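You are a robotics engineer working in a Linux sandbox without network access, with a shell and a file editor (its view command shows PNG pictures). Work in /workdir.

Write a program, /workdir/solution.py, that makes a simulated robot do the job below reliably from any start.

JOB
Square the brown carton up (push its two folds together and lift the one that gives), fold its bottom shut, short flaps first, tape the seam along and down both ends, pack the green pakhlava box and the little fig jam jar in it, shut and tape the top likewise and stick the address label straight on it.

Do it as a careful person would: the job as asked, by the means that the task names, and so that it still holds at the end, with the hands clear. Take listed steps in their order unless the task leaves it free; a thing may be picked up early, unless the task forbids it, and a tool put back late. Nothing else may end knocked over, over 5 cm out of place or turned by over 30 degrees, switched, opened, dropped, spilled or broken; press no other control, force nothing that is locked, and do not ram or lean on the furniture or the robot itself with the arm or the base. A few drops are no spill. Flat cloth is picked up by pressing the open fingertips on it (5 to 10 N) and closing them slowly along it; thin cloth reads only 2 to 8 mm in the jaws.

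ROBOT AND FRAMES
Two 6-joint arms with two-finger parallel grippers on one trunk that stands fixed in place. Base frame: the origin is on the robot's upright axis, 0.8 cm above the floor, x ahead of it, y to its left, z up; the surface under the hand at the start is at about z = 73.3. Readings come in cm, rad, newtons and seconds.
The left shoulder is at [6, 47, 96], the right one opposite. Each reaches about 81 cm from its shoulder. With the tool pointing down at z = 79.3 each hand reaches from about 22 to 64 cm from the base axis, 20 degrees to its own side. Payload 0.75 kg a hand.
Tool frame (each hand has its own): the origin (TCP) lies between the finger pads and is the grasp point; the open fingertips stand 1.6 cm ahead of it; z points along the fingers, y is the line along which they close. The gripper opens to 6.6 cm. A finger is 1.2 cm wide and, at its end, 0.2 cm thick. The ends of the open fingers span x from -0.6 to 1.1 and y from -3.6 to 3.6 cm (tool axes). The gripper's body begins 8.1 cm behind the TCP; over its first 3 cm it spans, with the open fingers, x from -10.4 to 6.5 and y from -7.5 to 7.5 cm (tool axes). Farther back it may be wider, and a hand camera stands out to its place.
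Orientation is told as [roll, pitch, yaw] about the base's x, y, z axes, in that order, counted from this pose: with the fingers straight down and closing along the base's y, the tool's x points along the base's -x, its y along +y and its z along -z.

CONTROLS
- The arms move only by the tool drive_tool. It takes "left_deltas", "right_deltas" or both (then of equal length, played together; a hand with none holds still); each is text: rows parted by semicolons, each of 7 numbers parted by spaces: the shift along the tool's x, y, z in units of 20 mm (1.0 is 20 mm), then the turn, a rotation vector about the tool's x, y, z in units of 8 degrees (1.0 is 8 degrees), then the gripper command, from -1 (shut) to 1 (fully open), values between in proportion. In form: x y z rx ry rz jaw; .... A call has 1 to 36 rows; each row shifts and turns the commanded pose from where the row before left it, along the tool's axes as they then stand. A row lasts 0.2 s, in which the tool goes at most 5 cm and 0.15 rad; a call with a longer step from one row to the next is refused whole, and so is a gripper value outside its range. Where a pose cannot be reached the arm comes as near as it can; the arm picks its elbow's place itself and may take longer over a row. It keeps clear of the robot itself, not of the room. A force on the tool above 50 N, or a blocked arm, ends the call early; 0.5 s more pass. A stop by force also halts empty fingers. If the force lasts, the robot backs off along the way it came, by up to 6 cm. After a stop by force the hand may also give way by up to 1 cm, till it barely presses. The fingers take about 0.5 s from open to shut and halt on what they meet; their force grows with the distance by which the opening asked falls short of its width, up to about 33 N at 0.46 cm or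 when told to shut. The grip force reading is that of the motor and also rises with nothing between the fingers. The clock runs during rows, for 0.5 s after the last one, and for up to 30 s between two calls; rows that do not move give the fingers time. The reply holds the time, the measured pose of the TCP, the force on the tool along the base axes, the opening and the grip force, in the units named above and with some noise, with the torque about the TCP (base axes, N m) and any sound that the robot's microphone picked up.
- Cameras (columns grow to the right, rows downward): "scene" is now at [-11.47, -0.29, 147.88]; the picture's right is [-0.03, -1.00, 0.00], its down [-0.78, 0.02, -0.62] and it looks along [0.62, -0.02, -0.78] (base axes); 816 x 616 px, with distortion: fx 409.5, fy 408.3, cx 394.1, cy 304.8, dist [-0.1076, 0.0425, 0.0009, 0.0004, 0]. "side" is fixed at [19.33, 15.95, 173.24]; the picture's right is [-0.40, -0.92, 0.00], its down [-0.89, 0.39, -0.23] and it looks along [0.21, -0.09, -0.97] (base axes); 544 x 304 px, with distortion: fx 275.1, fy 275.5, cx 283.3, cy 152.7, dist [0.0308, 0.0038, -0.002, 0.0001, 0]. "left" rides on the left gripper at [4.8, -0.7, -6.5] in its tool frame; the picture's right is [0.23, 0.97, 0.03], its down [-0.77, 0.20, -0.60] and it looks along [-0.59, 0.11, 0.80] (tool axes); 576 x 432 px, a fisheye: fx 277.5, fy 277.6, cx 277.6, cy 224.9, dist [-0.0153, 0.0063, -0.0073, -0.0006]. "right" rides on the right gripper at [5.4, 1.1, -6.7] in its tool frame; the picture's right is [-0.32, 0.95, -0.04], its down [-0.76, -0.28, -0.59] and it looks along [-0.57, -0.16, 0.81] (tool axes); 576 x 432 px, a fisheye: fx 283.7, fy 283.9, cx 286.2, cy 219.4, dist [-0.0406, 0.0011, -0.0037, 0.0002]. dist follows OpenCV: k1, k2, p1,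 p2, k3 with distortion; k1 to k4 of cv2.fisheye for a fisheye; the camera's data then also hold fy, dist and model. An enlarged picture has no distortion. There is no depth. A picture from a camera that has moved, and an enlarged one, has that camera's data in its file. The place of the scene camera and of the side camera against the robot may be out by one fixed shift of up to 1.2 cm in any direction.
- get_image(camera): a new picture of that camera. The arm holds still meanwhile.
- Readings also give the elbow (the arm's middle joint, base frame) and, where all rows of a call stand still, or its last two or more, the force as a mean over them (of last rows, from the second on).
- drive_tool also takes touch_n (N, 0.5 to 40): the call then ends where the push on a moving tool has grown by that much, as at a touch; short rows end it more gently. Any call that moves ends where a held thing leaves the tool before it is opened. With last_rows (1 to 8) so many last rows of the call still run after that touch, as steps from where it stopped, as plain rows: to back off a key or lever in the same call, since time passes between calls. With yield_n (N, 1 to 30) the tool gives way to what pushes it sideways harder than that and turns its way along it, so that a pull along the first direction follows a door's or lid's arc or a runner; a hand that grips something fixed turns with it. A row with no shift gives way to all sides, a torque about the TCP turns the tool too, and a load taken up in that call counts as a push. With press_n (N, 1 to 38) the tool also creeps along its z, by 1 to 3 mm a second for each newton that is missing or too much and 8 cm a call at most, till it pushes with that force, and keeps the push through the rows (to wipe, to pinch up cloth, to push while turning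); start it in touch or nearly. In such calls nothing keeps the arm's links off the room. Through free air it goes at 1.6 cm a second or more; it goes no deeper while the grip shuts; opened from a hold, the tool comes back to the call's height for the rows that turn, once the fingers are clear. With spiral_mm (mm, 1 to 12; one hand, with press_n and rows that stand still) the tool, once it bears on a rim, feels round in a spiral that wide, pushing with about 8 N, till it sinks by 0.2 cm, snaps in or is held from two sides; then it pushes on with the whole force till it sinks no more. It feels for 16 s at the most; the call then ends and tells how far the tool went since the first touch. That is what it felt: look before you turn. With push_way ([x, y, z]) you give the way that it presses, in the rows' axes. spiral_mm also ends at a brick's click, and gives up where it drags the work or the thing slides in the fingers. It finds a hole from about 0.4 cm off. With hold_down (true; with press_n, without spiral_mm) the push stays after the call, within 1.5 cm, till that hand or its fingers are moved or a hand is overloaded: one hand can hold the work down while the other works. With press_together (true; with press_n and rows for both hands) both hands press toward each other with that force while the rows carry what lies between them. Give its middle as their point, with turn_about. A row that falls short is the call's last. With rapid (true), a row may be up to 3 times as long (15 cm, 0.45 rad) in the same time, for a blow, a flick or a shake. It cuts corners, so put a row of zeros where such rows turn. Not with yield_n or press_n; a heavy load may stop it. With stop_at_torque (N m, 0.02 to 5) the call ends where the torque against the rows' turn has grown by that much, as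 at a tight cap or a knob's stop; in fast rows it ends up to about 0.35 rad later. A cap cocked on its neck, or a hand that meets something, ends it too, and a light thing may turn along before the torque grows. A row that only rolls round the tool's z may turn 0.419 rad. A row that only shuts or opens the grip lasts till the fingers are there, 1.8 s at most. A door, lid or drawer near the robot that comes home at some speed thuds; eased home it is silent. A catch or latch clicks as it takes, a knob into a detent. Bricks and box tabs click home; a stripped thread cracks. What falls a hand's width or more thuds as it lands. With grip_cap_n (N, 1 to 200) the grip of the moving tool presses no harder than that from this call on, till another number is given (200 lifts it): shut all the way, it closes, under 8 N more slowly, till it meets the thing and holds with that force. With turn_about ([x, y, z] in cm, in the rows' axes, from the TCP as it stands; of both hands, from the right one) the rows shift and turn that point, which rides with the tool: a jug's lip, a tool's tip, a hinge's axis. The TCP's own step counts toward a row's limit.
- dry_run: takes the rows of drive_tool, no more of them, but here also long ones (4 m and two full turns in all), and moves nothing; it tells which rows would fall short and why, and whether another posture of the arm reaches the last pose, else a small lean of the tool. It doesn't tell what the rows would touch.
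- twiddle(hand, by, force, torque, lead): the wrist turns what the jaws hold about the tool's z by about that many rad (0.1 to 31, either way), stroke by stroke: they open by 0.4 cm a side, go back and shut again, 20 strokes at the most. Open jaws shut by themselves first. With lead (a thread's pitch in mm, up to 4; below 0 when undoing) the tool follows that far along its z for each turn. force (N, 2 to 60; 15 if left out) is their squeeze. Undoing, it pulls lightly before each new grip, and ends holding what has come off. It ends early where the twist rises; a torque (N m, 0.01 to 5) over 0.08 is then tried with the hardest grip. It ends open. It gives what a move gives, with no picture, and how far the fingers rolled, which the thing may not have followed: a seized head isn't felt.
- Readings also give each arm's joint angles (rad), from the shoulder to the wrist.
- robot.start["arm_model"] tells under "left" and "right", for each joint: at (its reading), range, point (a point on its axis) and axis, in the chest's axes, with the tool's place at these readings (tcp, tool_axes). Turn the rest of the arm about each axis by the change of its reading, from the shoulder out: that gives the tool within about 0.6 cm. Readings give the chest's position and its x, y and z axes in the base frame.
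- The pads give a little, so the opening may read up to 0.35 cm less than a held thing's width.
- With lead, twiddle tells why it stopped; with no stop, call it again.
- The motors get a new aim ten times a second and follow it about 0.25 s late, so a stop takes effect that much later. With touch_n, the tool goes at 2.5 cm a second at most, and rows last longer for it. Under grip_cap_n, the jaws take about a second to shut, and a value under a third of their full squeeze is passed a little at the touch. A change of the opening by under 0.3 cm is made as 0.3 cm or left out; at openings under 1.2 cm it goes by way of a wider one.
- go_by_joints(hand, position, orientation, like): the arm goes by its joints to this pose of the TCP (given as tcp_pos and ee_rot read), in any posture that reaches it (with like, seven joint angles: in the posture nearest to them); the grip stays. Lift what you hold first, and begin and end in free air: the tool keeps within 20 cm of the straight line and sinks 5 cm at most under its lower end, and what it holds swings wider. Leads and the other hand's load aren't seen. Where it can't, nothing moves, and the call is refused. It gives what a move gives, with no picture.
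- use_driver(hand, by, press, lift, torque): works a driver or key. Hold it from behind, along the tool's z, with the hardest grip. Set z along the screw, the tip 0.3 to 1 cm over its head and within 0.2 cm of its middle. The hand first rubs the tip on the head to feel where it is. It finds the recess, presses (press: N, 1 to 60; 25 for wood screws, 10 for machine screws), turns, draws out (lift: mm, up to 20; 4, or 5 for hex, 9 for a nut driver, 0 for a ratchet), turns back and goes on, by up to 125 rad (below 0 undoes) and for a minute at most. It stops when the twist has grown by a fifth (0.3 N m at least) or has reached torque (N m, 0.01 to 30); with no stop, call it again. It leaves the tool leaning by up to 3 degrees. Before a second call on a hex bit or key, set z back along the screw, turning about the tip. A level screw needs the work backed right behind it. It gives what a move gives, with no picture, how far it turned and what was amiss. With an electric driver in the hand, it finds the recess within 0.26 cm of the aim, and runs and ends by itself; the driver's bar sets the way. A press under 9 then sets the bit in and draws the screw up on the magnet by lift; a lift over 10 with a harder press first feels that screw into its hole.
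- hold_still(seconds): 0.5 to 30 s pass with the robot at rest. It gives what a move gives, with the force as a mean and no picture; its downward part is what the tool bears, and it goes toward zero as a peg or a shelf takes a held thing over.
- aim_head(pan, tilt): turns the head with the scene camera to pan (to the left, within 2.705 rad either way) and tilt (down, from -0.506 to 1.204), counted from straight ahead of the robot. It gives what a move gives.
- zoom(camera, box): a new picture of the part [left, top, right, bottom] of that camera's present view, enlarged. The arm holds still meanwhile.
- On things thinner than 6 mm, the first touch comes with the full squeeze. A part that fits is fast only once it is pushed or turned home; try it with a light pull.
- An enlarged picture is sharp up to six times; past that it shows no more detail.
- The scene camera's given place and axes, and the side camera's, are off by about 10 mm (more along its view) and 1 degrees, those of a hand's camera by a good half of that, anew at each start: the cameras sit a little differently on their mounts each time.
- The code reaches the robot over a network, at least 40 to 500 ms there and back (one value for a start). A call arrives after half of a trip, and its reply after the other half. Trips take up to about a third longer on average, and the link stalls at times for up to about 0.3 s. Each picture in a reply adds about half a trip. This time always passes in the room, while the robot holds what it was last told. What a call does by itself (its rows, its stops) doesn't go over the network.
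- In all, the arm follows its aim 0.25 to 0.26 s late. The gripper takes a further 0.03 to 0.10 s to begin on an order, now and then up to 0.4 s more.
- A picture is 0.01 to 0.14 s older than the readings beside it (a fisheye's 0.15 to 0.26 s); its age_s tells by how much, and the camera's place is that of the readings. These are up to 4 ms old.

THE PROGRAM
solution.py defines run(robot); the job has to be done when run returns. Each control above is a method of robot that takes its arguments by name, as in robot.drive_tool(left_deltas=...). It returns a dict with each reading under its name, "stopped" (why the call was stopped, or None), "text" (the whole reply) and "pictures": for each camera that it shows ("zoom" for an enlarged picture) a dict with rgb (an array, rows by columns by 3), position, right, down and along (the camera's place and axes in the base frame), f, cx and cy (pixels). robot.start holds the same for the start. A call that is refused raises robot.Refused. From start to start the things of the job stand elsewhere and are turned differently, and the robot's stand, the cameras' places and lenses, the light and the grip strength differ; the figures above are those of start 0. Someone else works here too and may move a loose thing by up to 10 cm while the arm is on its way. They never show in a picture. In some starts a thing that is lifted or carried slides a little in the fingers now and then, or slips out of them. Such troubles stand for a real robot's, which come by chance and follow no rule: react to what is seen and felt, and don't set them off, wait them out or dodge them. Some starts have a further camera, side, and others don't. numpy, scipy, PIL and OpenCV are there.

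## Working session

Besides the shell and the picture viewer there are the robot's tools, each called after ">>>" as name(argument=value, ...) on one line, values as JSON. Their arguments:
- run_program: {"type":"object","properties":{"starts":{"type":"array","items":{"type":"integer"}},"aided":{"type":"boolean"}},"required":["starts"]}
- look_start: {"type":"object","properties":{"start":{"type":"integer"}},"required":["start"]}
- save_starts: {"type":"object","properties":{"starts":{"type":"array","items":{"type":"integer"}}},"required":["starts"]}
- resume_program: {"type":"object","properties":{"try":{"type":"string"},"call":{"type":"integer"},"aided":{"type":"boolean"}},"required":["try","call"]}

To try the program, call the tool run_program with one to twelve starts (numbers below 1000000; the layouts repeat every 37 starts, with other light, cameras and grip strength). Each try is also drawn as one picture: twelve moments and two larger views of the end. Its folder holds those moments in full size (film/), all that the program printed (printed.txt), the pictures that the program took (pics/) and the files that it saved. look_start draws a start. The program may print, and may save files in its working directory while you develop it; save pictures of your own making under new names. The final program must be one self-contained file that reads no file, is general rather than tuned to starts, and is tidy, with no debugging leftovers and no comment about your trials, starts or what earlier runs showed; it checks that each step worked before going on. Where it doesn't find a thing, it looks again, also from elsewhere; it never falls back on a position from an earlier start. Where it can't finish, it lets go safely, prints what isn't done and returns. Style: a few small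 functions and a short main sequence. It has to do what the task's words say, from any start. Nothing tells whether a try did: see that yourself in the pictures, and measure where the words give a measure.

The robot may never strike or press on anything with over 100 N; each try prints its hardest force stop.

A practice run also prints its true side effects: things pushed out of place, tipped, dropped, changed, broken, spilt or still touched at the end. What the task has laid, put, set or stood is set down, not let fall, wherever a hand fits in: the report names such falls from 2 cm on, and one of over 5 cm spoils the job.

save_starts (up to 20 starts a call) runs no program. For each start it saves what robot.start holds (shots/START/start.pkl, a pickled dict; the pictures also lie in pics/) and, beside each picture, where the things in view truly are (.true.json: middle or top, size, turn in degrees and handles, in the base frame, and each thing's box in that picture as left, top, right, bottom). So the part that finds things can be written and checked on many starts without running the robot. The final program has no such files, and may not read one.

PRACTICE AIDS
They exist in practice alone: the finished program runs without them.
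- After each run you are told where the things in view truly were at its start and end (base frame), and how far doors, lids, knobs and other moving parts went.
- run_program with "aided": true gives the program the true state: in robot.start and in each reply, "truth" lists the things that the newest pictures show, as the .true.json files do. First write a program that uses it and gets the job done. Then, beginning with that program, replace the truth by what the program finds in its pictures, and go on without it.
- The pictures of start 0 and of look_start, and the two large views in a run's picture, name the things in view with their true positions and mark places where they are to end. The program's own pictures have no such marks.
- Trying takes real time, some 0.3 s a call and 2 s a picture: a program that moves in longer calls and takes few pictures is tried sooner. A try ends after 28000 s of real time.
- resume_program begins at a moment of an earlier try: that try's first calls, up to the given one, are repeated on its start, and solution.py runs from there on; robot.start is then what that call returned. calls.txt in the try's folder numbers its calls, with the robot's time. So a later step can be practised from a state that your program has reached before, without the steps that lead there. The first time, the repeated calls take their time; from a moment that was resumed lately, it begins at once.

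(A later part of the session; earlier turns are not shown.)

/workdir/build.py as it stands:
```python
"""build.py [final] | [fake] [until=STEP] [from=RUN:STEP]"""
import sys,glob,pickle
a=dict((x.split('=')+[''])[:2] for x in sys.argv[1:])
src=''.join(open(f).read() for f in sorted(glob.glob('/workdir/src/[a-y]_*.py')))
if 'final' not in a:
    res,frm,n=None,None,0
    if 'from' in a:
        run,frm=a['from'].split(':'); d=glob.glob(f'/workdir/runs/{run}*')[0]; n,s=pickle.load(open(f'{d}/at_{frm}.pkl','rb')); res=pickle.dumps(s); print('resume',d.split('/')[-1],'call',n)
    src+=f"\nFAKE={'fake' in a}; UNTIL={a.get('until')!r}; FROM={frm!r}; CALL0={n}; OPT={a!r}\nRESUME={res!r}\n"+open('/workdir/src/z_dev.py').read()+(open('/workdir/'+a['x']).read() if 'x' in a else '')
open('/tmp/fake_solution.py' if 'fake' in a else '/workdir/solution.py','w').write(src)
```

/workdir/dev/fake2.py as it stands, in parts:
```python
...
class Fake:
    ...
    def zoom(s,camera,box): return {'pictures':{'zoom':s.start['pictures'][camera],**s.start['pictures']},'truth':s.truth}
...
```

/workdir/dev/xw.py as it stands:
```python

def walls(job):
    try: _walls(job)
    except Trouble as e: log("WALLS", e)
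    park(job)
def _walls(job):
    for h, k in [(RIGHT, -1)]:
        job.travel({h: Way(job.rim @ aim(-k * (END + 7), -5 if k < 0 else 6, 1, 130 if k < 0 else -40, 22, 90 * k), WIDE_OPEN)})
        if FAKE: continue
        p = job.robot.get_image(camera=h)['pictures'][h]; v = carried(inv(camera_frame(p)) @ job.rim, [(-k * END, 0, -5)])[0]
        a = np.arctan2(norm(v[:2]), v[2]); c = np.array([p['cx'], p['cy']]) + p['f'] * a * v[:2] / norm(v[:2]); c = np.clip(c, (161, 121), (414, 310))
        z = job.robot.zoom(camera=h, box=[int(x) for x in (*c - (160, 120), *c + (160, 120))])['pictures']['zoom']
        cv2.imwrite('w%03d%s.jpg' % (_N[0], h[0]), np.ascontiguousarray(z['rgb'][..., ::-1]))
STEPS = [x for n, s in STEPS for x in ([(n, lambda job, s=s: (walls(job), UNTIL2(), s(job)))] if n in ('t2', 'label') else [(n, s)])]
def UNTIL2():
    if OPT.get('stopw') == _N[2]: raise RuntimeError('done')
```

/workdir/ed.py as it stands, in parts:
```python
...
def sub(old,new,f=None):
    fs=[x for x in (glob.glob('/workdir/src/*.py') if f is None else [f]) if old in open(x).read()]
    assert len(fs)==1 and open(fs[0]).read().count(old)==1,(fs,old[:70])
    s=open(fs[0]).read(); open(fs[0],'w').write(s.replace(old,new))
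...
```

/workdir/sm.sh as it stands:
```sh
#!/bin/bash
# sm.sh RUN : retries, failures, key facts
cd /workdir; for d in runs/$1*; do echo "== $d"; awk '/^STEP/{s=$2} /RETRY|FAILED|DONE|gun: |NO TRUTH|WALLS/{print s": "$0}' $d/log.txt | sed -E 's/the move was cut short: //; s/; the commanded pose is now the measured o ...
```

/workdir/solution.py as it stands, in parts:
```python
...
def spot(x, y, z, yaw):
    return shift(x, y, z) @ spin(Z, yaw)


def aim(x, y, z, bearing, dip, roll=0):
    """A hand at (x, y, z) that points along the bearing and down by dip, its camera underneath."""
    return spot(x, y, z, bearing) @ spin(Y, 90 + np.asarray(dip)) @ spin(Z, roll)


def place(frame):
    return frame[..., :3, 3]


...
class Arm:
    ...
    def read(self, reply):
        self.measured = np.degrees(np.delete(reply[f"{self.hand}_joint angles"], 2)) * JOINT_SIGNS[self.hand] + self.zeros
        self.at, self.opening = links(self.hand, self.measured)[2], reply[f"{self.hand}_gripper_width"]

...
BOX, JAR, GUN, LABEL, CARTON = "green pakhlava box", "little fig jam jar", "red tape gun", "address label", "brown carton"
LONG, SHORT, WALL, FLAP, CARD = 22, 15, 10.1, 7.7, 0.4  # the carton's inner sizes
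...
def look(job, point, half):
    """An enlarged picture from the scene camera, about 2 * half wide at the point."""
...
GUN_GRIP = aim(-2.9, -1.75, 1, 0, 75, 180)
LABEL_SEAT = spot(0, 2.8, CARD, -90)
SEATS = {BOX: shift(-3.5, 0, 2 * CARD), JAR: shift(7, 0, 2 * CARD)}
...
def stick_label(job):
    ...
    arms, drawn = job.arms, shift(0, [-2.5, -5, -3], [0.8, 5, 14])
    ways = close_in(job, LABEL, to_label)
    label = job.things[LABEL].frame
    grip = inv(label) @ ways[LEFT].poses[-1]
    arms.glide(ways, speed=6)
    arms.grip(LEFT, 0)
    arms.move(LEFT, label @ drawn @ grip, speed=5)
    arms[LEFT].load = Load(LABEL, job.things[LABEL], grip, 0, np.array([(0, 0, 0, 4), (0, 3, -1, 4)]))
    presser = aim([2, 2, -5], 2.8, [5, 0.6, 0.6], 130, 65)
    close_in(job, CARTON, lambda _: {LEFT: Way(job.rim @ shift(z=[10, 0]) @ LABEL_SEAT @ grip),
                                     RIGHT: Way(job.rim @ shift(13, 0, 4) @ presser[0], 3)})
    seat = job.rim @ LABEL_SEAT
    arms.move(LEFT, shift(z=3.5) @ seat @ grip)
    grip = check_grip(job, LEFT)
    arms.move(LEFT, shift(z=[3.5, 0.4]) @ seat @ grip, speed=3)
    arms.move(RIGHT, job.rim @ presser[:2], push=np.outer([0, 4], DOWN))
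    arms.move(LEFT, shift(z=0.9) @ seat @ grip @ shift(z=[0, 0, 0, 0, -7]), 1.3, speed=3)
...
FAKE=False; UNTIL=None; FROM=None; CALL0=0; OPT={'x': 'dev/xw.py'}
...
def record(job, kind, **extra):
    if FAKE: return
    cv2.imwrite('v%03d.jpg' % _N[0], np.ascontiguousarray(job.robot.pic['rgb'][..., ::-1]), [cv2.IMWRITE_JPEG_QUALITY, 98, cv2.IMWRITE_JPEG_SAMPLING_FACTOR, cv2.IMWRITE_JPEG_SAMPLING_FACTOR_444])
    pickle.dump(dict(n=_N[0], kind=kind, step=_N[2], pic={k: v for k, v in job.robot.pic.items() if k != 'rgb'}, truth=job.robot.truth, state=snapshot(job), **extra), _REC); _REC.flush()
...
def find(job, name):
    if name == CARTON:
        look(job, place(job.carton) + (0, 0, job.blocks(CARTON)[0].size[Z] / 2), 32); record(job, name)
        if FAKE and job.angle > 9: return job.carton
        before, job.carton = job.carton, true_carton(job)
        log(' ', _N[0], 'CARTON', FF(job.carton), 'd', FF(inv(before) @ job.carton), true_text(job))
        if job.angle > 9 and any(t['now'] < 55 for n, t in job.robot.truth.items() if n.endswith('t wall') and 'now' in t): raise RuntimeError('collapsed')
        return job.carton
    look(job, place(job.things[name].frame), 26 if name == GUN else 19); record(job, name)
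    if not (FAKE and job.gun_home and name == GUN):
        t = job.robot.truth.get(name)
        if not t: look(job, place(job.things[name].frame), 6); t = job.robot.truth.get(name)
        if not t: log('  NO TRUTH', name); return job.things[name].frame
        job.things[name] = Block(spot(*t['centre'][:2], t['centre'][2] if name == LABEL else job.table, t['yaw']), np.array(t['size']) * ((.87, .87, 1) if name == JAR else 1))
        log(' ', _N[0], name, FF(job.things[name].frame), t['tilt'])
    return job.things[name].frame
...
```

```bash
cd /workdir && cat dev/ds.py dev/fake2.py ed.py; ls runs | tail -30; du -sh runs; df -h . | tail -1
```

```text
"""dataset helpers"""
import glob,pickle,sys,os
exec(''.join(open(f).read() for f in sorted(glob.glob('/workdir/src/[a-y]_*.py'))))
np.set_printoptions(precision=2,suppress=True,linewidth=200)
def rich(v):
    if isinstance(v, tuple) and len(v) == 2 and isinstance(v[0], str): return Load(*rich(v[1]))
    if isinstance(v, tuple) and len(v) == 3 and isinstance(v[0], str): return Block(*v[1:])
    if isinstance(v, dict): return {k: rich(x) for k, x in v.items()}
    if isinstance(v, list): return [rich(x) for x in v]
    return v
def recs(d):
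    d=glob.glob('/workdir/runs/'+d)[0] if not d.startswith('/') else d
    out=[]; f=open(d+'/rec.pkl','rb')
    while True:
        try: r=pickle.load(f)
        except EOFError: return out
        r['file']='%s/v%03d.jpg'%(d,r['n']); r['state']=rich(r['state']); out.append(r)
def pic(r): return Picture(cv2.imread(r['file'])[...,::-1].copy(),camera_frame(r['pic'])@r['state']['job']['mount'],r['pic']['f'],(r['pic']['cx'],r['pic']['cy']))
def rectify(c,frame,w,h,res):
    i,j=np.meshgrid(np.arange(int(w*res)),np.arange(int(h*res)))
    uv=project(c,carried(frame,np.stack([i/res-w/2,h/2-j/res,0*i],-1))).astype(np.float32)
    return cv2.remap(np.ascontiguousarray(c.rgb),uv[...,0],uv[...,1],cv2.INTER_CUBIC)
def show(ims,cols,w=None,f='/workdir/m.png'):
    ims=[np.dstack([i]*3) if i.ndim==2 else i for i in ims]
    if w: ims=[cv2.resize(i,(w,int(w*i.shape[0]/i.shape[1])),interpolation=cv2.INTER_AREA) for i in ims]
    H,W=max(i.shape[0] for i in ims),max(i.shape[1] for i in ims); out=np.zeros((H*-(-len(ims)//cols),W*cols,3),np.uint8)
    for k,i in enumerate(ims): out[k//cols*H:,k%cols*W:][:i.shape[0],:i.shape[1]]=i
    cv2.imwrite(f,out[...,::-1])
def F(v, n=1): return ','.join('%.*f' % (n, x) for x in v)
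def FF(T): return F(place(T)) + '/%.0f' % yaw_of(T)
def armof(r,h):
    a=Arm.__new__(Arm); vars(a).update(r['state']['arms'][h]); return a
def jobof(r):
    j=Job.__new__(Job); vars(j).update(r['state']['job']); j.arms={h:armof(r,h) for h in HANDS}; return j
"""python3 dev/fake2.py START...: kinematic stand-in for /tmp/fake_solution.py"""
import sys,os,pickle,json,runpy,time,numpy as np
from scipy.spatial.transform import Rotation as Rot
GUNS=json.load(open('/workdir/dev/guns.json'))
class Fake:
    class Refused(Exception): pass
    def __init__(s,n,M):
        s.M=M; s.start=pickle.load(open(f'/workdir/shots/{n}/start.pkl','rb')); T={}
        for c in('left','right','side','scene'): T.update({x['name']:x for x in json.load(open(f'/workdir/shots/{n}/pics/000_{c}.true.json'))['things']})
        g=GUNS[str(n)]; T['red tape gun']=dict(name='red tape gun',centre=g[:2]+[77],yaw=g[2],tilt=0,size=[30.7,12.5,5.8])
        s.truth=list(T.values()); s.r={**s.start,'text':'heard: rip'}; s.A={h:M['Arm'](h,s.start) for h in('left','right')}
    def put(s,h):
        M=s.M;a=s.A[h]
        s.r.update({h+'_tcp_pos':list(a.sent[:3,3]),h+'_ee_rot':list(Rot.from_matrix((a.sent@M['spin'](1,180))[:3,:3]).as_euler('xyz')),h+'_joint angles':list(np.insert(np.radians(a.joints)*M['JOINT_SIGNS'][h],2,0))})
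    def drive_tool(s,left_deltas=None,right_deltas=None,grip_cap_n=None):
        M=s.M
        for h,d in(('left',left_deltas),('right',right_deltas)):
            if not d: continue
            b=s.arms[h]; a=s.A[h]; a.sent=b.pose@M['shift'](z=-1.6); a.joints=b.joints; s.put(h); rows=d.split(';')
            if max(np.linalg.norm(np.array(r.split(),float)[3:6])*8 for r in rows[-1:])>8.45: M['log']('CLIPPED ROW')
            s.r[h+'_gripper_width']=max(b.jaw,{6:5.5,20:4.7}.get(grip_cap_n,2.2 if h=='right' else 0))
        s.r['clock']+=.2*len(rows)+.8
        return dict(s.r)
    def hold_still(s,seconds): s.r['clock']+=seconds; return dict(s.r)
    def get_image(s,camera): return s.zoom(camera,0)
    def zoom(s,camera,box): return {'pictures':{'zoom':s.start['pictures'][camera],**s.start['pictures']},'truth':s.truth}
    def __getattr__(s,n): return lambda **k:dict(s.r)
for n in sys.argv[1:]:
    d=f'/tmp/fake/{n}'; os.makedirs(d,exist_ok=True); os.chdir(d); M={}; exec(compile(open('/tmp/fake_solution.py').read(),'sol','exec'),M)
    f=Fake(n,M); J=M['Job']; init=J.__init__; worst={}
    def hook(job,robot):
        init(job,robot); f.arms=job.arms; play=job.arms.play
        def spy(tracks,**k):
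            for h,t in tracks.items():
                q=np.array([x[0] for x in t]); B=job.arms[h].balls(q,t[-1][1])
                for nm,bl in [(x[:5],job.blocks(x)) for x in job.things]+[('body',[M['PLATFORM'],*M['BODY']]),('limit',job.limits)]:
                    c=M['clearance'](B,bl).min() if bl and bl[0].size is not None else 9
                    st=M['_N'][2]
                    if c<.3 and (nm,st) not in(('green','box'),('littl','jar'),('addre','label'),('red t','btape'),('red t','room'),('red t','ttape')): worst[st,h[0],nm]=min(round(c,1),worst.get((st,h[0],nm),9))
                m=np.minimum(q-M['LOWEST'],M['HIGHEST']-q).min(0)
                if m.min()<.5: worst[M['_N'][2],h[0],'q%d'%m.argmin()]=0
            L=max(map(len,tracks.values())); S=[a.balls(np.array([x[0] for x in M['padded'](tracks.get(h,[(a.joints,)]),L)]),a.jaw) for h,a in job.arms.items()]
            g=M['gap_between'](*S).min()
            if g<1: worst[M['_N'][2],'both','gap']=min(round(g,1),worst.get((M['_N'][2],'both','gap'),9))
            play(tracks,**k)
        job.arms.play=spy
    J.__init__=hook; t=time.time(); M['run'](f)
    print(n,'cpu %.0f'%(time.time()-t),' | '.join(l.strip()[:260] for l in open('log.txt') if l.startswith(('FAILED','DONE','  work','CLIP'))),' '.join('%s.%s.%s=%g'%(*k,v) for k,v in worst.items()))
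"""helper: from ed import sub; sub(file, old, new)"""
import glob
def sub(old,new,f=None):
    fs=[x for x in (glob.glob('/workdir/src/*.py') if f is None else [f]) if old in open(x).read()]
    assert len(fs)==1 and open(fs[0]).read().count(old)==1,(fs,old[:70])
    s=open(fs[0]).read(); open(fs[0],'w').write(s.replace(old,new))
def fun(name,new):
    """replace a top-level function"""
    import re
    for f in sorted(glob.glob('/workdir/src/[a-y]_*.py')):
        s=open(f).read(); m=re.search(r'^def %s\(.*?(?=^\S|\Z)'%name,s,re.S|re.M)
        if m: open(f,'w').write(s[:m.start()]+(new.strip('\n')+'\n\n\n' if new.strip() else '')+s[m.end():]); return
    raise KeyError(name)
063_start6
063_start9
064_start0
065_start0
066_start0
067_start0
067_start6
067_start9
068_start6
069_start0
069_start6
069_start9
070_start9
071_start9
072_start1
072_start10
072_start11
072_start13
072_start14
072_start16
072_start19
072_start4
073_start10
073_start11
073_start13
073_start14
073_start16
073_start19
073_start4
073_start7
3.2G	runs
/dev/vda        252G  4.7G   77G   6% /
```

```bash
cd /workdir && cat > /tmp/e.py <<'EOF'
from ed import *
sub("LABEL_SEAT = spot(0, 2.8, CARD, -90)","LABEL_SEAT = spot(0, 3.2, CARD, -90)")
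sub("presser = aim([2, 2, -5], 2.8,","presser = aim([2, 2, -5], 3.2,")
sub("""    look(job, place(job.things[name].frame), 26 if name == GUN else 19); record(job, name)
""","""    if name in (BOX, JAR) and _N[2] in ('box', 'jar') and not FAKE: job.robot.zoom(camera='left', box=[96, 72, 480, 360]); record(job, 'hand ' + name)
    look(job, place(job.things[name].frame), 26 if name == GUN else 19); record(job, name)
""")
EOF
PYTHONPATH=. python3 /tmp/e.py && python3 build.py && wc solution.py
```

```text
 1208  7991 62816 solution.py
```

>>> run_program(starts=[2,3,4,5,7,8,10,12], aided=true)

```text
start 2: the simulator could not run this start; take another

start 3: the simulator could not run this start; take another

start 4: the simulator could not run this start; take another

start 5: the simulator could not run this start; take another

start 7: the simulator could not run this start; take another

start 8: the simulator could not run this start; take another

start 10: the simulator could not run this start; take another

start 12: the simulator could not run this start; take another
```

```bash
cd /workdir; ls -dt runs/* | head -10; ls runs/074* 2>/dev/null | head; python3 -c "
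import ast;ast.parse(open('solution.py').read());print('parses')"; free -m
```

```text
runs/073_start7
runs/073_start19
runs/073_start11
runs/073_start13
runs/073_start16
runs/073_start14
runs/073_start10
runs/073_start4
runs/072_start1
runs/072_start11
parses
               total        used        free      shared  buff/cache   available
Mem:            3984         302        3741          13         129        3682
Swap:              0           0           0
```

>>> run_program(starts=[2,4,7,10], aided=true)

```text
start 2: the program ran to its end; ended at 435 s after 188 calls; force stops 0; side effects: pc gun is still touched; picture: runs/075_start2/film.png
truly, at the start (base frame, cm): brown carton middle [42.3, -3.1, 74.9], turned -74.0 degrees; green pakhlava box middle [35.8, 37.5, 76.3], turned -2.0 degrees; brown carton inside top [38.0, -4.4, 82.6], turned -74.0 degrees; little fig jam jar middle [34.1, 23.0, 77.2], turned -85.0 degrees; address label middle [51.8, 31.6, 82.3], turned -87.0 degrees; brown carton left bottom flap middle [33.1, -2.1, 75.6], turned to 0.0 degrees (shut 90.0, open 0.0); brown carton front bottom flap middle [33.7, -5.6, 74.9], turned to 0.0 degrees (shut 90.0, open 0.0); label feeder middle [54.4, 31.7, 78.5], turned -87.0 degrees; brown carton left wall middle [41.3, 0.3, 75.6], turned to 2.0 degrees (shut 90.0, open 0.0); brown carton back bottom flap middle [38.0, -20.0, 75.8], turned to 0.0 degrees (shut 90.0, open 0.0); brown carton back wall middle [46.5, -17.5, 75.8], turned to 178.0 degrees (shut 90.0, open 0.0); brown carton left top flap middle [49.4, 2.7, 75.6], turned to 0.0 degrees (shut 90.0, open 0.0); brown carton front top flap middle [50.8, -0.6, 74.9], turned to 0.0 degrees (shut 90.0, open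 0.0); brown carton back top flap middle [55.0, -15.0, 75.8], turned to 0.0 degrees (shut 90.0, open 0.0)
truly, at the end (base frame, cm): brown carton middle [33.1, -13.1, 87.4], turned -53.0 degrees; green pakhlava box middle [35.8, 37.5, 76.3], turned -2.0 degrees; brown carton inside top [39.2, -8.5, 91.9], turned -53.0 degrees; little fig jam jar middle [34.1, 23.0, 77.2], turned -85.0 degrees; address label middle [51.8, 31.6, 82.3], turned -87.0 degrees; red tape gun middle [35.3, -10.4, 121.7], turned -54.0 degrees; brown carton left bottom flap middle [34.8, -2.6, 92.1], turned to 90.0 degrees (shut 90.0, open 0.0); brown carton back bottom flap middle [42.3, -6.2, 92.4], turned to 90.3 degrees (shut 90.0, open 0.0); brown carton left wall middle [32.6, 0.5, 87.4], turned to 90.1 degrees (shut 90.0, open 0.0); brown carton back wall middle [45.4, -3.9, 87.4], turned to 89.9 degrees (shut 90.0, open 0.0); brown carton front bottom flap middle [36.1, -10.8, 92.4], turned to 90.3 degrees (shut 90.0, open 0.0); brown carton right bottom flap middle [43.6, -14.4, 92.1], turned to 90.0 degrees (shut 90.0, open 0.0); brown carton left top flap middle [32.6, 0.5, 78.9], turned to 0.0 degrees (shut 90.0, open 0.0); brown carton back top flap middle [45.3, -3.9, 78.5], turned to 0.5 degrees (shut 90.0, open 0.0); brown carton right wall middle [45.9, -17.5, 87.4], turned to 90.1 degrees (shut 90.0, open 0.0); brown carton front top flap middle [33.1, -13.1, 78.5], turned to 1.0 degrees (shut 90.0, open 0.0)
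truly, parts that move: brown carton left bottom flap turns from 90 (shut) to 0 (open) degrees: 0 at the start, 0 to 115.5 on the way, 90 at the end; brown carton front bottom flap turns from 90 (shut) to 0 (open) degrees: 0 at the start, -1.4 to 90.3 on the way, 90.3 at the end; brown carton left wall turns from 90 (shut) to 0 (open) degrees: 2 at the start, 2 to 135 on the way, 90.1 at the end; brown carton back bottom flap turns from 90 (shut) to 0 (open) degrees: 0 at the start, -1.3 to 90.3 on the way, 90.3 at the end; brown carton back wall turns from 90 (shut) to 0 (open) degrees: 178 at the start, 45 to 178 on the way, 89.9 at the end; brown carton left top flap turns from 90 (shut) to 0 (open) degrees: 0 at the start, 0 to 0 on the way, 0 at the end; brown carton front top flap turns from 90 (shut) to 0 (open) degrees: 0 at the start, -0.7 to 3.5 on the way, 1 at the end; brown carton back top flap turns from 90 (shut) to 0 (open) degrees: 0 at the start, -2 to 2.2 on the way, 0.5 at the end

start 4: the program ran to its end; ended at 1000 s after 365 calls; force stops 0; side effects: none; picture: runs/075_start4/film.png
truly, at the start (base frame, cm): brown carton middle [44.1, -4.7, 73.7], turned -77.0 degrees; green pakhlava box middle [38.1, 22.9, 75.2], turned 15.0 degrees; brown carton inside top [39.7, -5.7, 81.3], turned -77.0 degrees; little fig jam jar middle [43.4, 16.3, 75.9], turned -79.0 degrees; address label middle [53.4, 21.8, 81.0], turned -97.0 degrees; label feeder middle [56.0, 21.5, 77.2], turned -97.0 degrees; brown carton left bottom flap middle [35.0, -3.1, 74.3], turned to 0.0 degrees (shut 90.0, open 0.0); brown carton front bottom flap middle [35.4, -6.7, 73.7], turned to 0.0 degrees (shut 90.0, open 0.0); brown carton left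 wall middle [43.3, -1.3, 74.3], turned to 2.0 degrees (shut 90.0, open 0.0); brown carton back bottom flap middle [38.7, -21.3, 74.6], turned to 0.0 degrees (shut 90.0, open 0.0); brown carton back wall middle [47.3, -19.4, 74.6], turned to 178.0 degrees (shut 90.0, open 0.0); brown carton left top flap middle [51.6, 0.5, 74.3], turned to 0.0 degrees (shut 90.0, open 0.0); brown carton front top flap middle [52.8, -2.8, 73.7], turned to 0.0 degrees (shut 90.0, open 0.0); brown carton back top flap middle [56.0, -17.4, 74.6], turned to 0.0 degrees (shut 90.0, open 0.0)
truly, at the end (base frame, cm): brown carton middle [47.5, -4.1, 78.7], turned -38.0 degrees; green pakhlava box middle [40.1, -8.0, 75.9], turned -38.0 degrees; brown carton inside top [42.8, -10.1, 74.3], turned -38.0 degrees; little fig jam jar middle [47.3, -14.1, 76.6], turned 35.0 degrees; address label middle [45.0, -7.4, 84.0], turned -124.0 degrees; brown carton right top flap middle [48.5, -14.7, 83.4], turned to 90.0 degrees (shut 90.0, open 0.0); brown carton back top flap middle [40.4, -13.2, 83.8], turned to 90.2 degrees (shut 90.0, open 0.0); label feeder middle [56.0, 21.5, 77.2], turned -97.0 degrees; red tape gun middle [56.7, -45.7, 76.4], turned 25.0 degrees; brown carton back wall middle [38.0, -16.2, 78.7], turned to 90.2 degrees (shut 90.0, open 0.0); brown carton right wall middle [51.5, -17.1, 78.7], turned to 89.8 degrees (shut 90.0, open 0.0); brown carton front top flap middle [45.1, -7.1, 83.8], turned to 90.3 degrees (shut 90.0, open 0.0); brown carton left top flap middle [37.0, -5.6, 83.4], turned to 90.0 degrees (shut 90.0, open 0.0); brown carton back bottom flap middle [40.4, -13.2, 73.7], turned to 90.0 degrees (shut 90.0, open 0.0); brown carton left wall middle [34.0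, -3.2, 78.7], turned to 89.8 degrees (shut 90.0, open 0.0)
truly, parts that move: brown carton left bottom flap turns from 90 (shut) to 0 (open) degrees: 0 at the start, 0 to 113.5 on the way, 89.7 at the end; brown carton front bottom flap turns from 90 (shut) to 0 (open) degrees: 0 at the start, -1.9 to 90.3 on the way, 90 at the end; brown carton left wall turns from 90 (shut) to 0 (open) degrees: 2 at the start, 2 to 135 on the way, 89.8 at the end; brown carton back bottom flap turns from 90 (shut) to 0 (open) degrees: 0 at the start, -1.9 to 90.3 on the way, 90 at the end; brown carton back wall turns from 90 (shut) to 0 (open) degrees: 178 at the start, 45 to 178 on the way, 90.2 at the end; brown carton left top flap turns from 90 (shut) to 0 (open) degrees: 0 at the start, 0 to 115 on the way, 90 at the end; brown carton front top flap turns from 90 (shut) to 0 (open) degrees: 0 at the start, -38.6 to 90.3 on the way, 90.3 at the end; brown carton back top flap turns from 90 (shut) to 0 (open) degrees: 0 at the start, -33.2 to 90.3 on the way, 90.2 at the end

start 7: the program ran to its end; ended at 800 s after 321 calls; force stops 0; side effects: none; picture: runs/075_start7/film.png
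truly, at the start (base frame, cm): brown carton middle [40.5, -2.7, 73.3], turned -82.0 degrees; green pakhlava box middle [43.0, 35.0, 74.8], turned -2.0 degrees; brown carton inside top [36.1, -3.3, 81.0], turned -82.0 degrees; little fig jam jar middle [39.4, 21.6, 75.8], turned -87.0 degrees; address label middle [59.7, 35.5, 80.6], turned -117.0 degrees; brown carton left bottom flap middle [31.6, -0.4, 74.0], turned to 0.0 degrees (shut 90.0, open 0.0); brown carton front bottom flap middle [31.7, -3.9, 73.3], turned to 0.0 degrees (shut 90.0, open 0.0); brown carton left wall middle [40.0, 0.7, 74.0], turned to 2.0 degrees (shut 90.0, open 0.0); brown carton back bottom flap middle [33.7, -18.8, 74.2], turned to 0.0 degrees (shut 90.0, open 0.0); brown carton back wall middle [42.5, -17.6, 74.2], turned to 178.0 degrees (shut 90.0, open 0.0); brown carton left top flap middle [48.4, 1.9, 74.0], turned to 0.0 degrees (shut 90.0, open 0.0); brown carton front top flap middle [49.3, -1.5, 73.3], turned to 0.0 degrees (shut 90.0, open 0.0); brown carton back top flap middle [51.3, -16.4, 74.2], turned to 0.0 degrees (shut 90.0, open 0.0); label feeder middle [62.0, 34.3, 76.9], turned -117.0 degrees
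truly, at the end (base frame, cm): brown carton middle [44.2, -2.9, 78.4], turned -56.0 degrees; green pakhlava box middle [36.3, -4.0, 75.5], turned -57.0 degrees; brown carton inside top [37.8, -7.1, 73.9], turned -56.0 degrees; little fig jam jar middle [42.2, -12.8, 76.5], turned -102.0 degrees; address label middle [40.6, -5.1, 83.7], turned -146.0 degrees; red tape gun middle [55.9, -43.0, 76.0], turned 49.0 degrees; brown carton right top flap middle [41.8, -13.2, 83.0], turned to 90.0 degrees (shut 90.0, open 0.0); brown carton right wall middle [43.9, -16.4, 78.4], turned to 90.2 degrees (shut 90.0, open 0.0); label feeder middle [62.0, 34.3, 76.9], turned -116.0 degrees; brown carton back top flap middle [34.5, -9.2, 83.4], turned to 90.2 degrees (shut 90.0, open 0.0); brown carton left top flap middle [33.6, -1.0, 83.0], turned to 90.0 degrees (shut 90.0, open 0.0); brown carton back wall middle [31.3, -11.3, 78.4], turned to 89.8 degrees (shut 90.0, open 0.0); brown carton front top flap middle [41.0, -5.0, 83.4], turned to 90.3 degrees (shut 90.0, open 0.0); brown carton left wall middle [31.5, 2.2, 78.4], turned to 90.2 degrees (shut 90.0, open 0.0); brown carton back bottom flap middle [34.5, -9.2, 73.3], turned to 90.0 degrees (shut 90.0, open 0.0)
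truly, parts that move: brown carton left bottom flap turns from 90 (shut) to 0 (open) degrees: 0 at the start, 0 to 114.9 on the way, 89.7 at the end; brown carton front bottom flap turns from 90 (shut) to 0 (open) degrees: 0 at the start, 0 to 90.3 on the way, 90 at the end; brown carton left wall turns from 90 (shut) to 0 (open) degrees: 2 at the start, 2 to 135 on the way, 90.2 at the end; brown carton back bottom flap turns from 90 (shut) to 0 (open) degrees: 0 at the start, -0.4 to 90.3 on the way, 90 at the end; brown carton back wall turns from 90 (shut) to 0 (open) degrees: 178 at the start, 45 to 178 on the way, 89.8 at the end; brown carton left top flap turns from 90 (shut) to 0 (open) degrees: 0 at the start, 0 to 114.5 on the way, 90 at the end; brown carton front top flap turns from 90 (shut) to 0 (open) degrees: 0 at the start, -40.5 to 90.3 on the way, 90.3 at the end; brown carton back top flap turns from 90 (shut) to 0 (open) degrees: 0 at the start, -35.4 to 90.3 on the way, 90.2 at the end

start 10: the program ran to its end; ended at 922 s after 354 calls; force stops 0; side effects: none; picture: runs/075_start10/film.png
truly, at the start (base frame, cm): brown carton middle [39.6, -3.4, 74.8], turned -69.0 degrees; green pakhlava box middle [35.1, 33.6, 76.3], turned -26.0 degrees; brown carton inside top [35.4, -5.0, 82.5], turned -69.0 degrees; little fig jam jar middle [33.6, 25.4, 77.3], turned -101.0 degrees; address label middle [53.6, 29.5, 82.2], turned -85.0 degrees; brown carton left bottom flap middle [30.4, -3.1, 75.5], turned to 0.0 degrees (shut 90.0, open 0.0); brown carton front bottom flap middle [31.3, -6.6, 74.8], turned to 0.0 degrees (shut 90.0, open 0.0); brown carton left wall middle [38.4, -0.1, 75.5], turned to 2.0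 degrees (shut 90.0, open 0.0); label feeder middle [56.2, 29.7, 78.4], turned -85.0 degrees; brown carton back bottom flap middle [36.6, -20.6, 75.7], turned to 0.0 degrees (shut 90.0, open 0.0); brown carton back wall middle [44.9, -17.5, 75.7], turned to 178.0 degrees (shut 90.0, open 0.0); brown carton left top flap middle [46.3, 2.8, 75.5], turned to 0.0 degrees (shut 90.0, open 0.0); brown carton front top flap middle [47.9, -0.3, 74.8], turned to 0.0 degrees (shut 90.0, open 0.0); brown carton back top flap middle [53.2, -14.3, 75.7], turned to 0.0 degrees (shut 90.0, open 0.0)
truly, at the end (base frame, cm): brown carton middle [47.4, -7.7, 79.9], turned -58.0 degrees; green pakhlava box middle [39.3, -8.2, 77.0], turned -57.0 degrees; brown carton inside top [40.9, -11.7, 75.4], turned -58.0 degrees; little fig jam jar middle [44.6, -17.1, 78.0], turned -118.0 degrees; address label middle [44.2, -9.4, 85.1], turned -149.0 degrees; brown carton right top flap middle [44.8, -17.9, 84.6], turned to 89.9 degrees (shut 90.0, open 0.0); label feeder middle [56.2, 29.7, 78.4], turned -85.0 degrees; brown carton right wall middle [46.8, -21.2, 79.9], turned to 90.1 degrees (shut 90.0, open 0.0); brown carton back top flap middle [37.6, -13.7, 85.0], turned to 90.2 degrees (shut 90.0, open 0.0); red tape gun middle [55.8, -42.9, 77.6], turned 29.0 degrees; brown carton back wall middle [34.4, -15.7, 79.9], turned to 89.9 degrees (shut 90.0, open 0.0); brown carton front top flap middle [44.2, -9.7, 84.9], turned to 90.3 degrees (shut 90.0, open 0.0); brown carton left top flap middle [37.0, -5.4, 84.6], turned to 89.9 degrees (shut 90.0, open 0.0); brown carton back bottom flap middle [37.6, -13.7, 74.8], turned to 90.0 degrees (shut 90.0, open 0.0); brown carton left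 wall middle [35.0, -2.2, 79.9], turned to 90.1 degrees (shut 90.0, open 0.0); brown carton front bottom flap middle [44.2, -9.7, 74.8], turned to 90.0 degrees (shut 90.0, open 0.0)
truly, parts that move: brown carton left bottom flap turns from 90 (shut) to 0 (open) degrees: 0 at the start, 0 to 117.9 on the way, 89.7 at the end; brown carton front bottom flap turns from 90 (shut) to 0 (open) degrees: 0 at the start, -3.2 to 90.3 on the way, 90 at the end; brown carton left wall turns from 90 (shut) to 0 (open) degrees: 2 at the start, 2 to 135 on the way, 90.1 at the end; brown carton back bottom flap turns from 90 (shut) to 0 (open) degrees: 0 at the start, -3.4 to 90.3 on the way, 90 at the end; brown carton back wall turns from 90 (shut) to 0 (open) degrees: 178 at the start, 45 to 178 on the way, 89.9 at the end; brown carton left top flap turns from 90 (shut) to 0 (open) degrees: 0 at the start, 0 to 115 on the way, 89.9 at the end; brown carton front top flap turns from 90 (shut) to 0 (open) degrees: 0 at the start, -42.9 to 90.3 on the way, 90.3 at the end; brown carton back top flap turns from 90 (shut) to 0 (open) degrees: 0 at the start, -32.5 to 90.3 on the way, 90.2 at the end
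```

```bash
cd /workdir; cp -r src src_075; ./sm.sh 075; cat tl.sh; ./tl.sh 075_start2 btape
```

```text
== runs/075_start10
btape: gun: roller off 0.9,1.1,0.3 grip -2.8,-2.5,1.6
ttape: gun: roller off 0.7,2.3,0.1 grip -2.9,-2.4,1.5
ttape: RETRY the tape did not run out all the way
ttape: gun: roller off -0.8,0.1,-0.0 grip -2.8,-2.4,1.5
ttape: RETRY the tape did not run out all the way
ttape: gun: roller off 0.0,0.5,-0.3 grip -3.2,-2.4,1.5
end: DONE 353 t=922
== runs/075_start2
btape: gun: roller off -0.4,2.2,0.3 grip -2.4,-1.4,1.1
btape: RETRY the tape did not run out all the way
btape: gun: roller off -1.0,-0.2,-0.1 grip -2.5,-1.5,1.1
btape: RETRY the tape did not run out all the way
btape: gun: roller off 0.1,-0.1,-0.1 grip -2.6,-1.3,1.1
btape: RETRY the tape did not run out all the way
btape: FAILED btape Trouble(Trouble('the tape did not run out all the way')) [('attempt', 1067)]
== runs/075_start4
btape: gun: roller off 0.0,2.1,0.4 grip -2.4,-1.6,1.6
ttape: gun: roller off 0.0,2.7,0.5 grip -2.4,-1.7,1.9
ttape: RETRY the tape did not run out all the way
ttape: gun: roller off -1.0,1.7,0.0 grip -2.3,-1.7,1.8
ttape: RETRY the tape did not run out all the way
ttape: gun: roller off 0.6,1.7,-0.2 grip -2.5,-1.7,2.0
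end: DONE 364 t=999
== runs/075_start7
btape: gun: roller off 1.1,0.7,0.5 grip -2.6,-2.2,1.7
ttape: gun: roller off 0.7,0.8,0.7 grip -2.3,-2.1,1.7
end: DONE 320 t=799
#!/bin/bash
# tl.sh RUN_startN STEP [n passes] : compact taping log
cd /workdir; echo "= $1 $2"; awk -v S=$2 -v N=${3:-1} '/^STEP/{on=($2==S)} !on{next} /gun: roller/{n++} n<=N && /roll:/{h=$0; sub(/.* w[0-9.]+ ?/,"",h); gsub(/heard: |,/,"",h); gsub(/rip ?/,"r",h); w=$8; f=$7} n<=N && /^    roller/{print "  "$2, gensub(/.*,/,"t",1,$6), (w=="w2.2"?"":w), substr(h,1,30)} n<=N && /RETRY/{print substr($0,1,40)} n>0 && n<=N && /CARTON/ && $5!~/^-?0.0,-?0.0/{print "  C",$3,$5}' runs/$1/log.txt | tr '\n' '|' | tr -s ' '; echo
= 075_start2 btape
 12.4,0.1,-1.2 t-2.7 r| 2.7,0.2,1.3 t-0.9 rrrr| -13.2,-0.3,-2.6 t4.4 | -13.2,-0.1,-4.2 t2.7 | -12.9,-0.5,-4.1 t3.8 | -12.9,-0.4,-3.9 t4.1 snap|RETRY the tape did not run out all the w| C 39.2,-8.7,74.7/-52 -0.8,0.3,0.0/-1|
```

```bash
cd /workdir && ./tl.sh 075_start2 btape 3; for s in 4 7 10; do ./tl.sh 075_start$s btape 3;  ./tl.sh 075_start$s ttape 3; done; sed -n '/STEP btape/,/RETRY/p' runs/075_start2/log.txt | tail -22 | cut -c1-200
```

```text
= 075_start2 btape
 12.4,0.1,-1.2 t-2.7 r| 2.7,0.2,1.3 t-0.9 rrrr| -13.2,-0.3,-2.6 t4.4 | -13.2,-0.1,-4.2 t2.7 | -12.9,-0.5,-4.1 t3.8 | -12.9,-0.4,-3.9 t4.1 snap|RETRY the tape did not run out all the w| C 39.2,-8.7,74.7/-52 -0.8,0.3,0.0/-1| 12.0,0.4,-1.1 t-2.4 | 2.5,0.2,1.2 t-2.0 rrrr| -13.4,-0.1,-2.4 t3.7 r| -13.4,-0.1,-4.3 t2.2 r| -13.3,-0.2,-4.1 t4.2 r| -12.7,-0.3,-3.8 t3.7 snap|RETRY the tape did not run out all the w| C 39.5,-8.8,74.7/-52 0.3,0.1,0.0/-0| 12.0,0.4,-1.1 t-1.9 | 2.3,0.2,1.2 t-3.4 rrr| -13.7,0.1,-2.6 t4.1 r| -13.6,-0.0,-4.4 t3.0 r| -13.4,-0.2,-4.0 t3.8 r| -13.3,-0.3,-3.7 t4.3 w2.3 snap|RETRY the tape did not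 run out all the w|
= 075_start4 btape
 12.4,0.0,-1.2 t-3.5 r| 2.3,-0.0,1.1 t-1.1 rrrr| -13.2,-0.1,-2.5 t3.0 | -12.9,-0.2,-4.1 t2.3 r| -12.0,-0.3,-4.0 t3.1 r| -10.6,-0.2,-3.8 t2.6 snap| C 43.4,-11.9,73.5/-47 2.3,2.0,0.0/8|
= 075_start4 ttape
 12.5,0.1,-1.3 t-3.6 | 2.7,-0.0,1.3 t-2.0 rrr| -12.8,-0.2,-2.4 t2.9 | -12.4,-0.3,-4.5 t2.1 r| -12.0,-0.2,-4.0 t3.6 | -11.1,-0.1,-3.6 t2.8 snap|RETRY the tape did not run out all the w| C 41.7,-11.8,73.5/-53 1.1,0.9,0.0/4| 12.1,0.2,-1.1 t-3.2 | 2.4,-0.1,0.9 t-1.5 w2.3 rr| -13.1,-0.3,-2.8 t3.0 rr| -12.8,-0.3,-4.6 t1.9 | -12.8,-0.5,-4.2 t3.4 r| -11.4,-0.2,-4.0 t3.1 snap|RETRY the tape did not run out all the w| C 44.3,-12.8,73.5/-48 2.4,1.5,0.0/5| 12.4,-0.1,-1.3 t-3.1 r| 3.1,-0.5,1.2 t-4.5 w2.4 rr| -13.2,-0.3,-2.2 t2.9 r| -13.0,-0.2,-4.3 t2.7 r| -11.8,-0.5,-3.9 t3.4 | -10.5,-0.5,-3.7 t3.0 snap| C 47.6,-13.6,73.5/-41 2.8,1.9,0.0/7|
= 075_start7 btape
 12.6,0.2,-1.2 t-3.0 r| 2.6,-0.1,1.0 t-0.7 rrrr| -12.7,-0.0,-2.5 t3.4 r| -12.7,0.1,-4.5 t2.6 r| -12.3,-0.3,-4.8 t4.7 snap| C 39.1,-11.3,73.1/-61 -0.5,-0.4,0.0/-4|
= 075_start7 ttape
 12.5,0.1,-1.4 t-3.5 r| 3.0,0.1,1.3 t-1.0 rrr| -12.4,0.1,-2.2 t2.4 r| -12.4,0.0,-4.0 t1.5 r| -12.0,-0.1,-4.2 t3.8 snap r| C 39.6,-11.4,73.1/-58 -0.1,0.1,0.0/0|
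= 075_start10 btape
 12.3,0.3,-1.0 t-2.9 r| 2.1,0.1,1.1 t-1.2 rrr| -12.5,0.2,-2.3 t2.6 r| -12.5,0.1,-4.2 t2.1 r| -11.6,-0.1,-4.2 t3.1 w2.3 snap| C 41.4,-12.0,74.7/-54 -0.1,0.1,0.0/0|
= 075_start10 ttape
 12.3,0.3,-1.1 t-3.6 | 2.2,0.0,1.2 t-0.2 rrrr| -12.3,0.0,-2.5 t2.7 | -12.4,-0.1,-4.3 t2.0 r| -11.6,-0.2,-4.2 t3.2 snap|RETRY the tape did not run out all the w| 11.9,0.2,-0.9 t-1.1 | 2.2,-0.2,1.0 t-1.7 w2.4 rr| -13.2,-0.1,-2.9 t3.3 snap r| -13.1,-0.2,-4.5 t1.7 rsnap r|RETRY the tape did not run out all the w| C 40.8,-12.1,74.7/-59 0.1,-0.1,0.0/-0| 11.7,0.2,-1.0 t-1.6 r| 1.8,-0.3,0.9 t-1.6 w2.4 rr| -13.2,-0.0,-2.5 t3.4 r| -13.2,-0.2,-4.5 t1.9 r| -12.5,-0.4,-4.3 t3.5 w2.3 | -12.3,-0.5,-4.1 t3.8 w2.3 snap| C 40.9,-12.1,74.7/-59 0.1,0.1,0.0/-0|
  . 135 travel:379 l e=0.1,-0.0,0.0 r0 F=0,-1,4 w6.6 r e=0.1,0.2,0.2 r1 F=4,1,-6 w2.2
  136 CARTON 39.5,-9.4,74.7/-51 d 0.0,0.0,0.0/0 bb=49 bf=50 bl=87 br=87 wl=90 wr=90
  gun: roller off -0.4,2.2,0.3 grip -2.4,-1.4,1.1
  . 138 travel:379 l e=0.1,-0.0,0.0 r0 F=2,-0,3 w6.6 r e=-0.0,0.4,0.3 r1 F=-7,-2,-6 w2.2
  . 139 lay_tape:923 l e=-0.4,0.4,-0.2 r2 F=-3,2,31 w6.4
  . 140 roll:907 r e=-0.0,0.2,-0.0 r0 F=5,-1,-8 w2.2 heard: rip
    roller 12.4,0.1,-1.2 q 24,-3,112,77,15,-80 dq -1.3,2.1,1.3,-1.0,-1.1,-2.7
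  . 141 roll:907 r e=-0.3,0.5,0.0 r2 F=-3,-7,3 w2.2 heard: rip, rip, rip, rip
    roller 2.7,0.2,1.3 q 53,-4,109,-66,20,58 dq -0.4,-0.2,0.5,0.3,-0.2,-0.9
  . 142 lay_tape:929 l e=-0.0,-0.0,-0.2 r0 F=1,-1,22 w0.0
  . 143 roll:907 r e=-1.6,1.0,-0.7 r6 F=1,-9,-3 w2.2 heard: rip, rip, rip, rip
  . 144 roll:907 r e=-0.2,-0.2,-0.4 r2 F=-4,21,-7 w2.2
    roller -13.2,-0.3,-2.6 q 92,40,69,-86,72,46 dq 2.0,2.5,0.7,1.2,-0.4,4.4
  . 145 roll:907 r e=-0.4,0.1,-0.0 r1 F=-4,4,0 w2.2
    roller -13.2,-0.1,-4.2 q 92,42,70,-88,71,47 dq 2.1,0.6,-0.1,1.1,-0.5,2.7
  . 146 roll:907 r e=-0.2,-0.1,-0.3 r1 F=-4,17,-7 w2.2
    roller -12.9,-0.5,-4.1 q 88,29,81,-82,62,59 dq 2.4,2.6,-0.2,1.5,-0.6,3.8
  . 147 roll:907 r e=-0.5,0.1,-0.2 r1 F=-5,17,-4 w2.2 heard: snap
    roller -12.9,-0.4,-3.9 q 86,24,86,-81,58,64 dq 3.2,2.7,-0.4,1.1,-0.7,4.1
  . 148 lay_tape:934 r e=0.1,0.2,-0.4 r1 F=5,10,-1 w2.2
  . 149 rise:716 l e=-0.1,-0.0,0.1 r0 F=2,-1,-5 w0.0
RETRY the tape did not run out all the way
```

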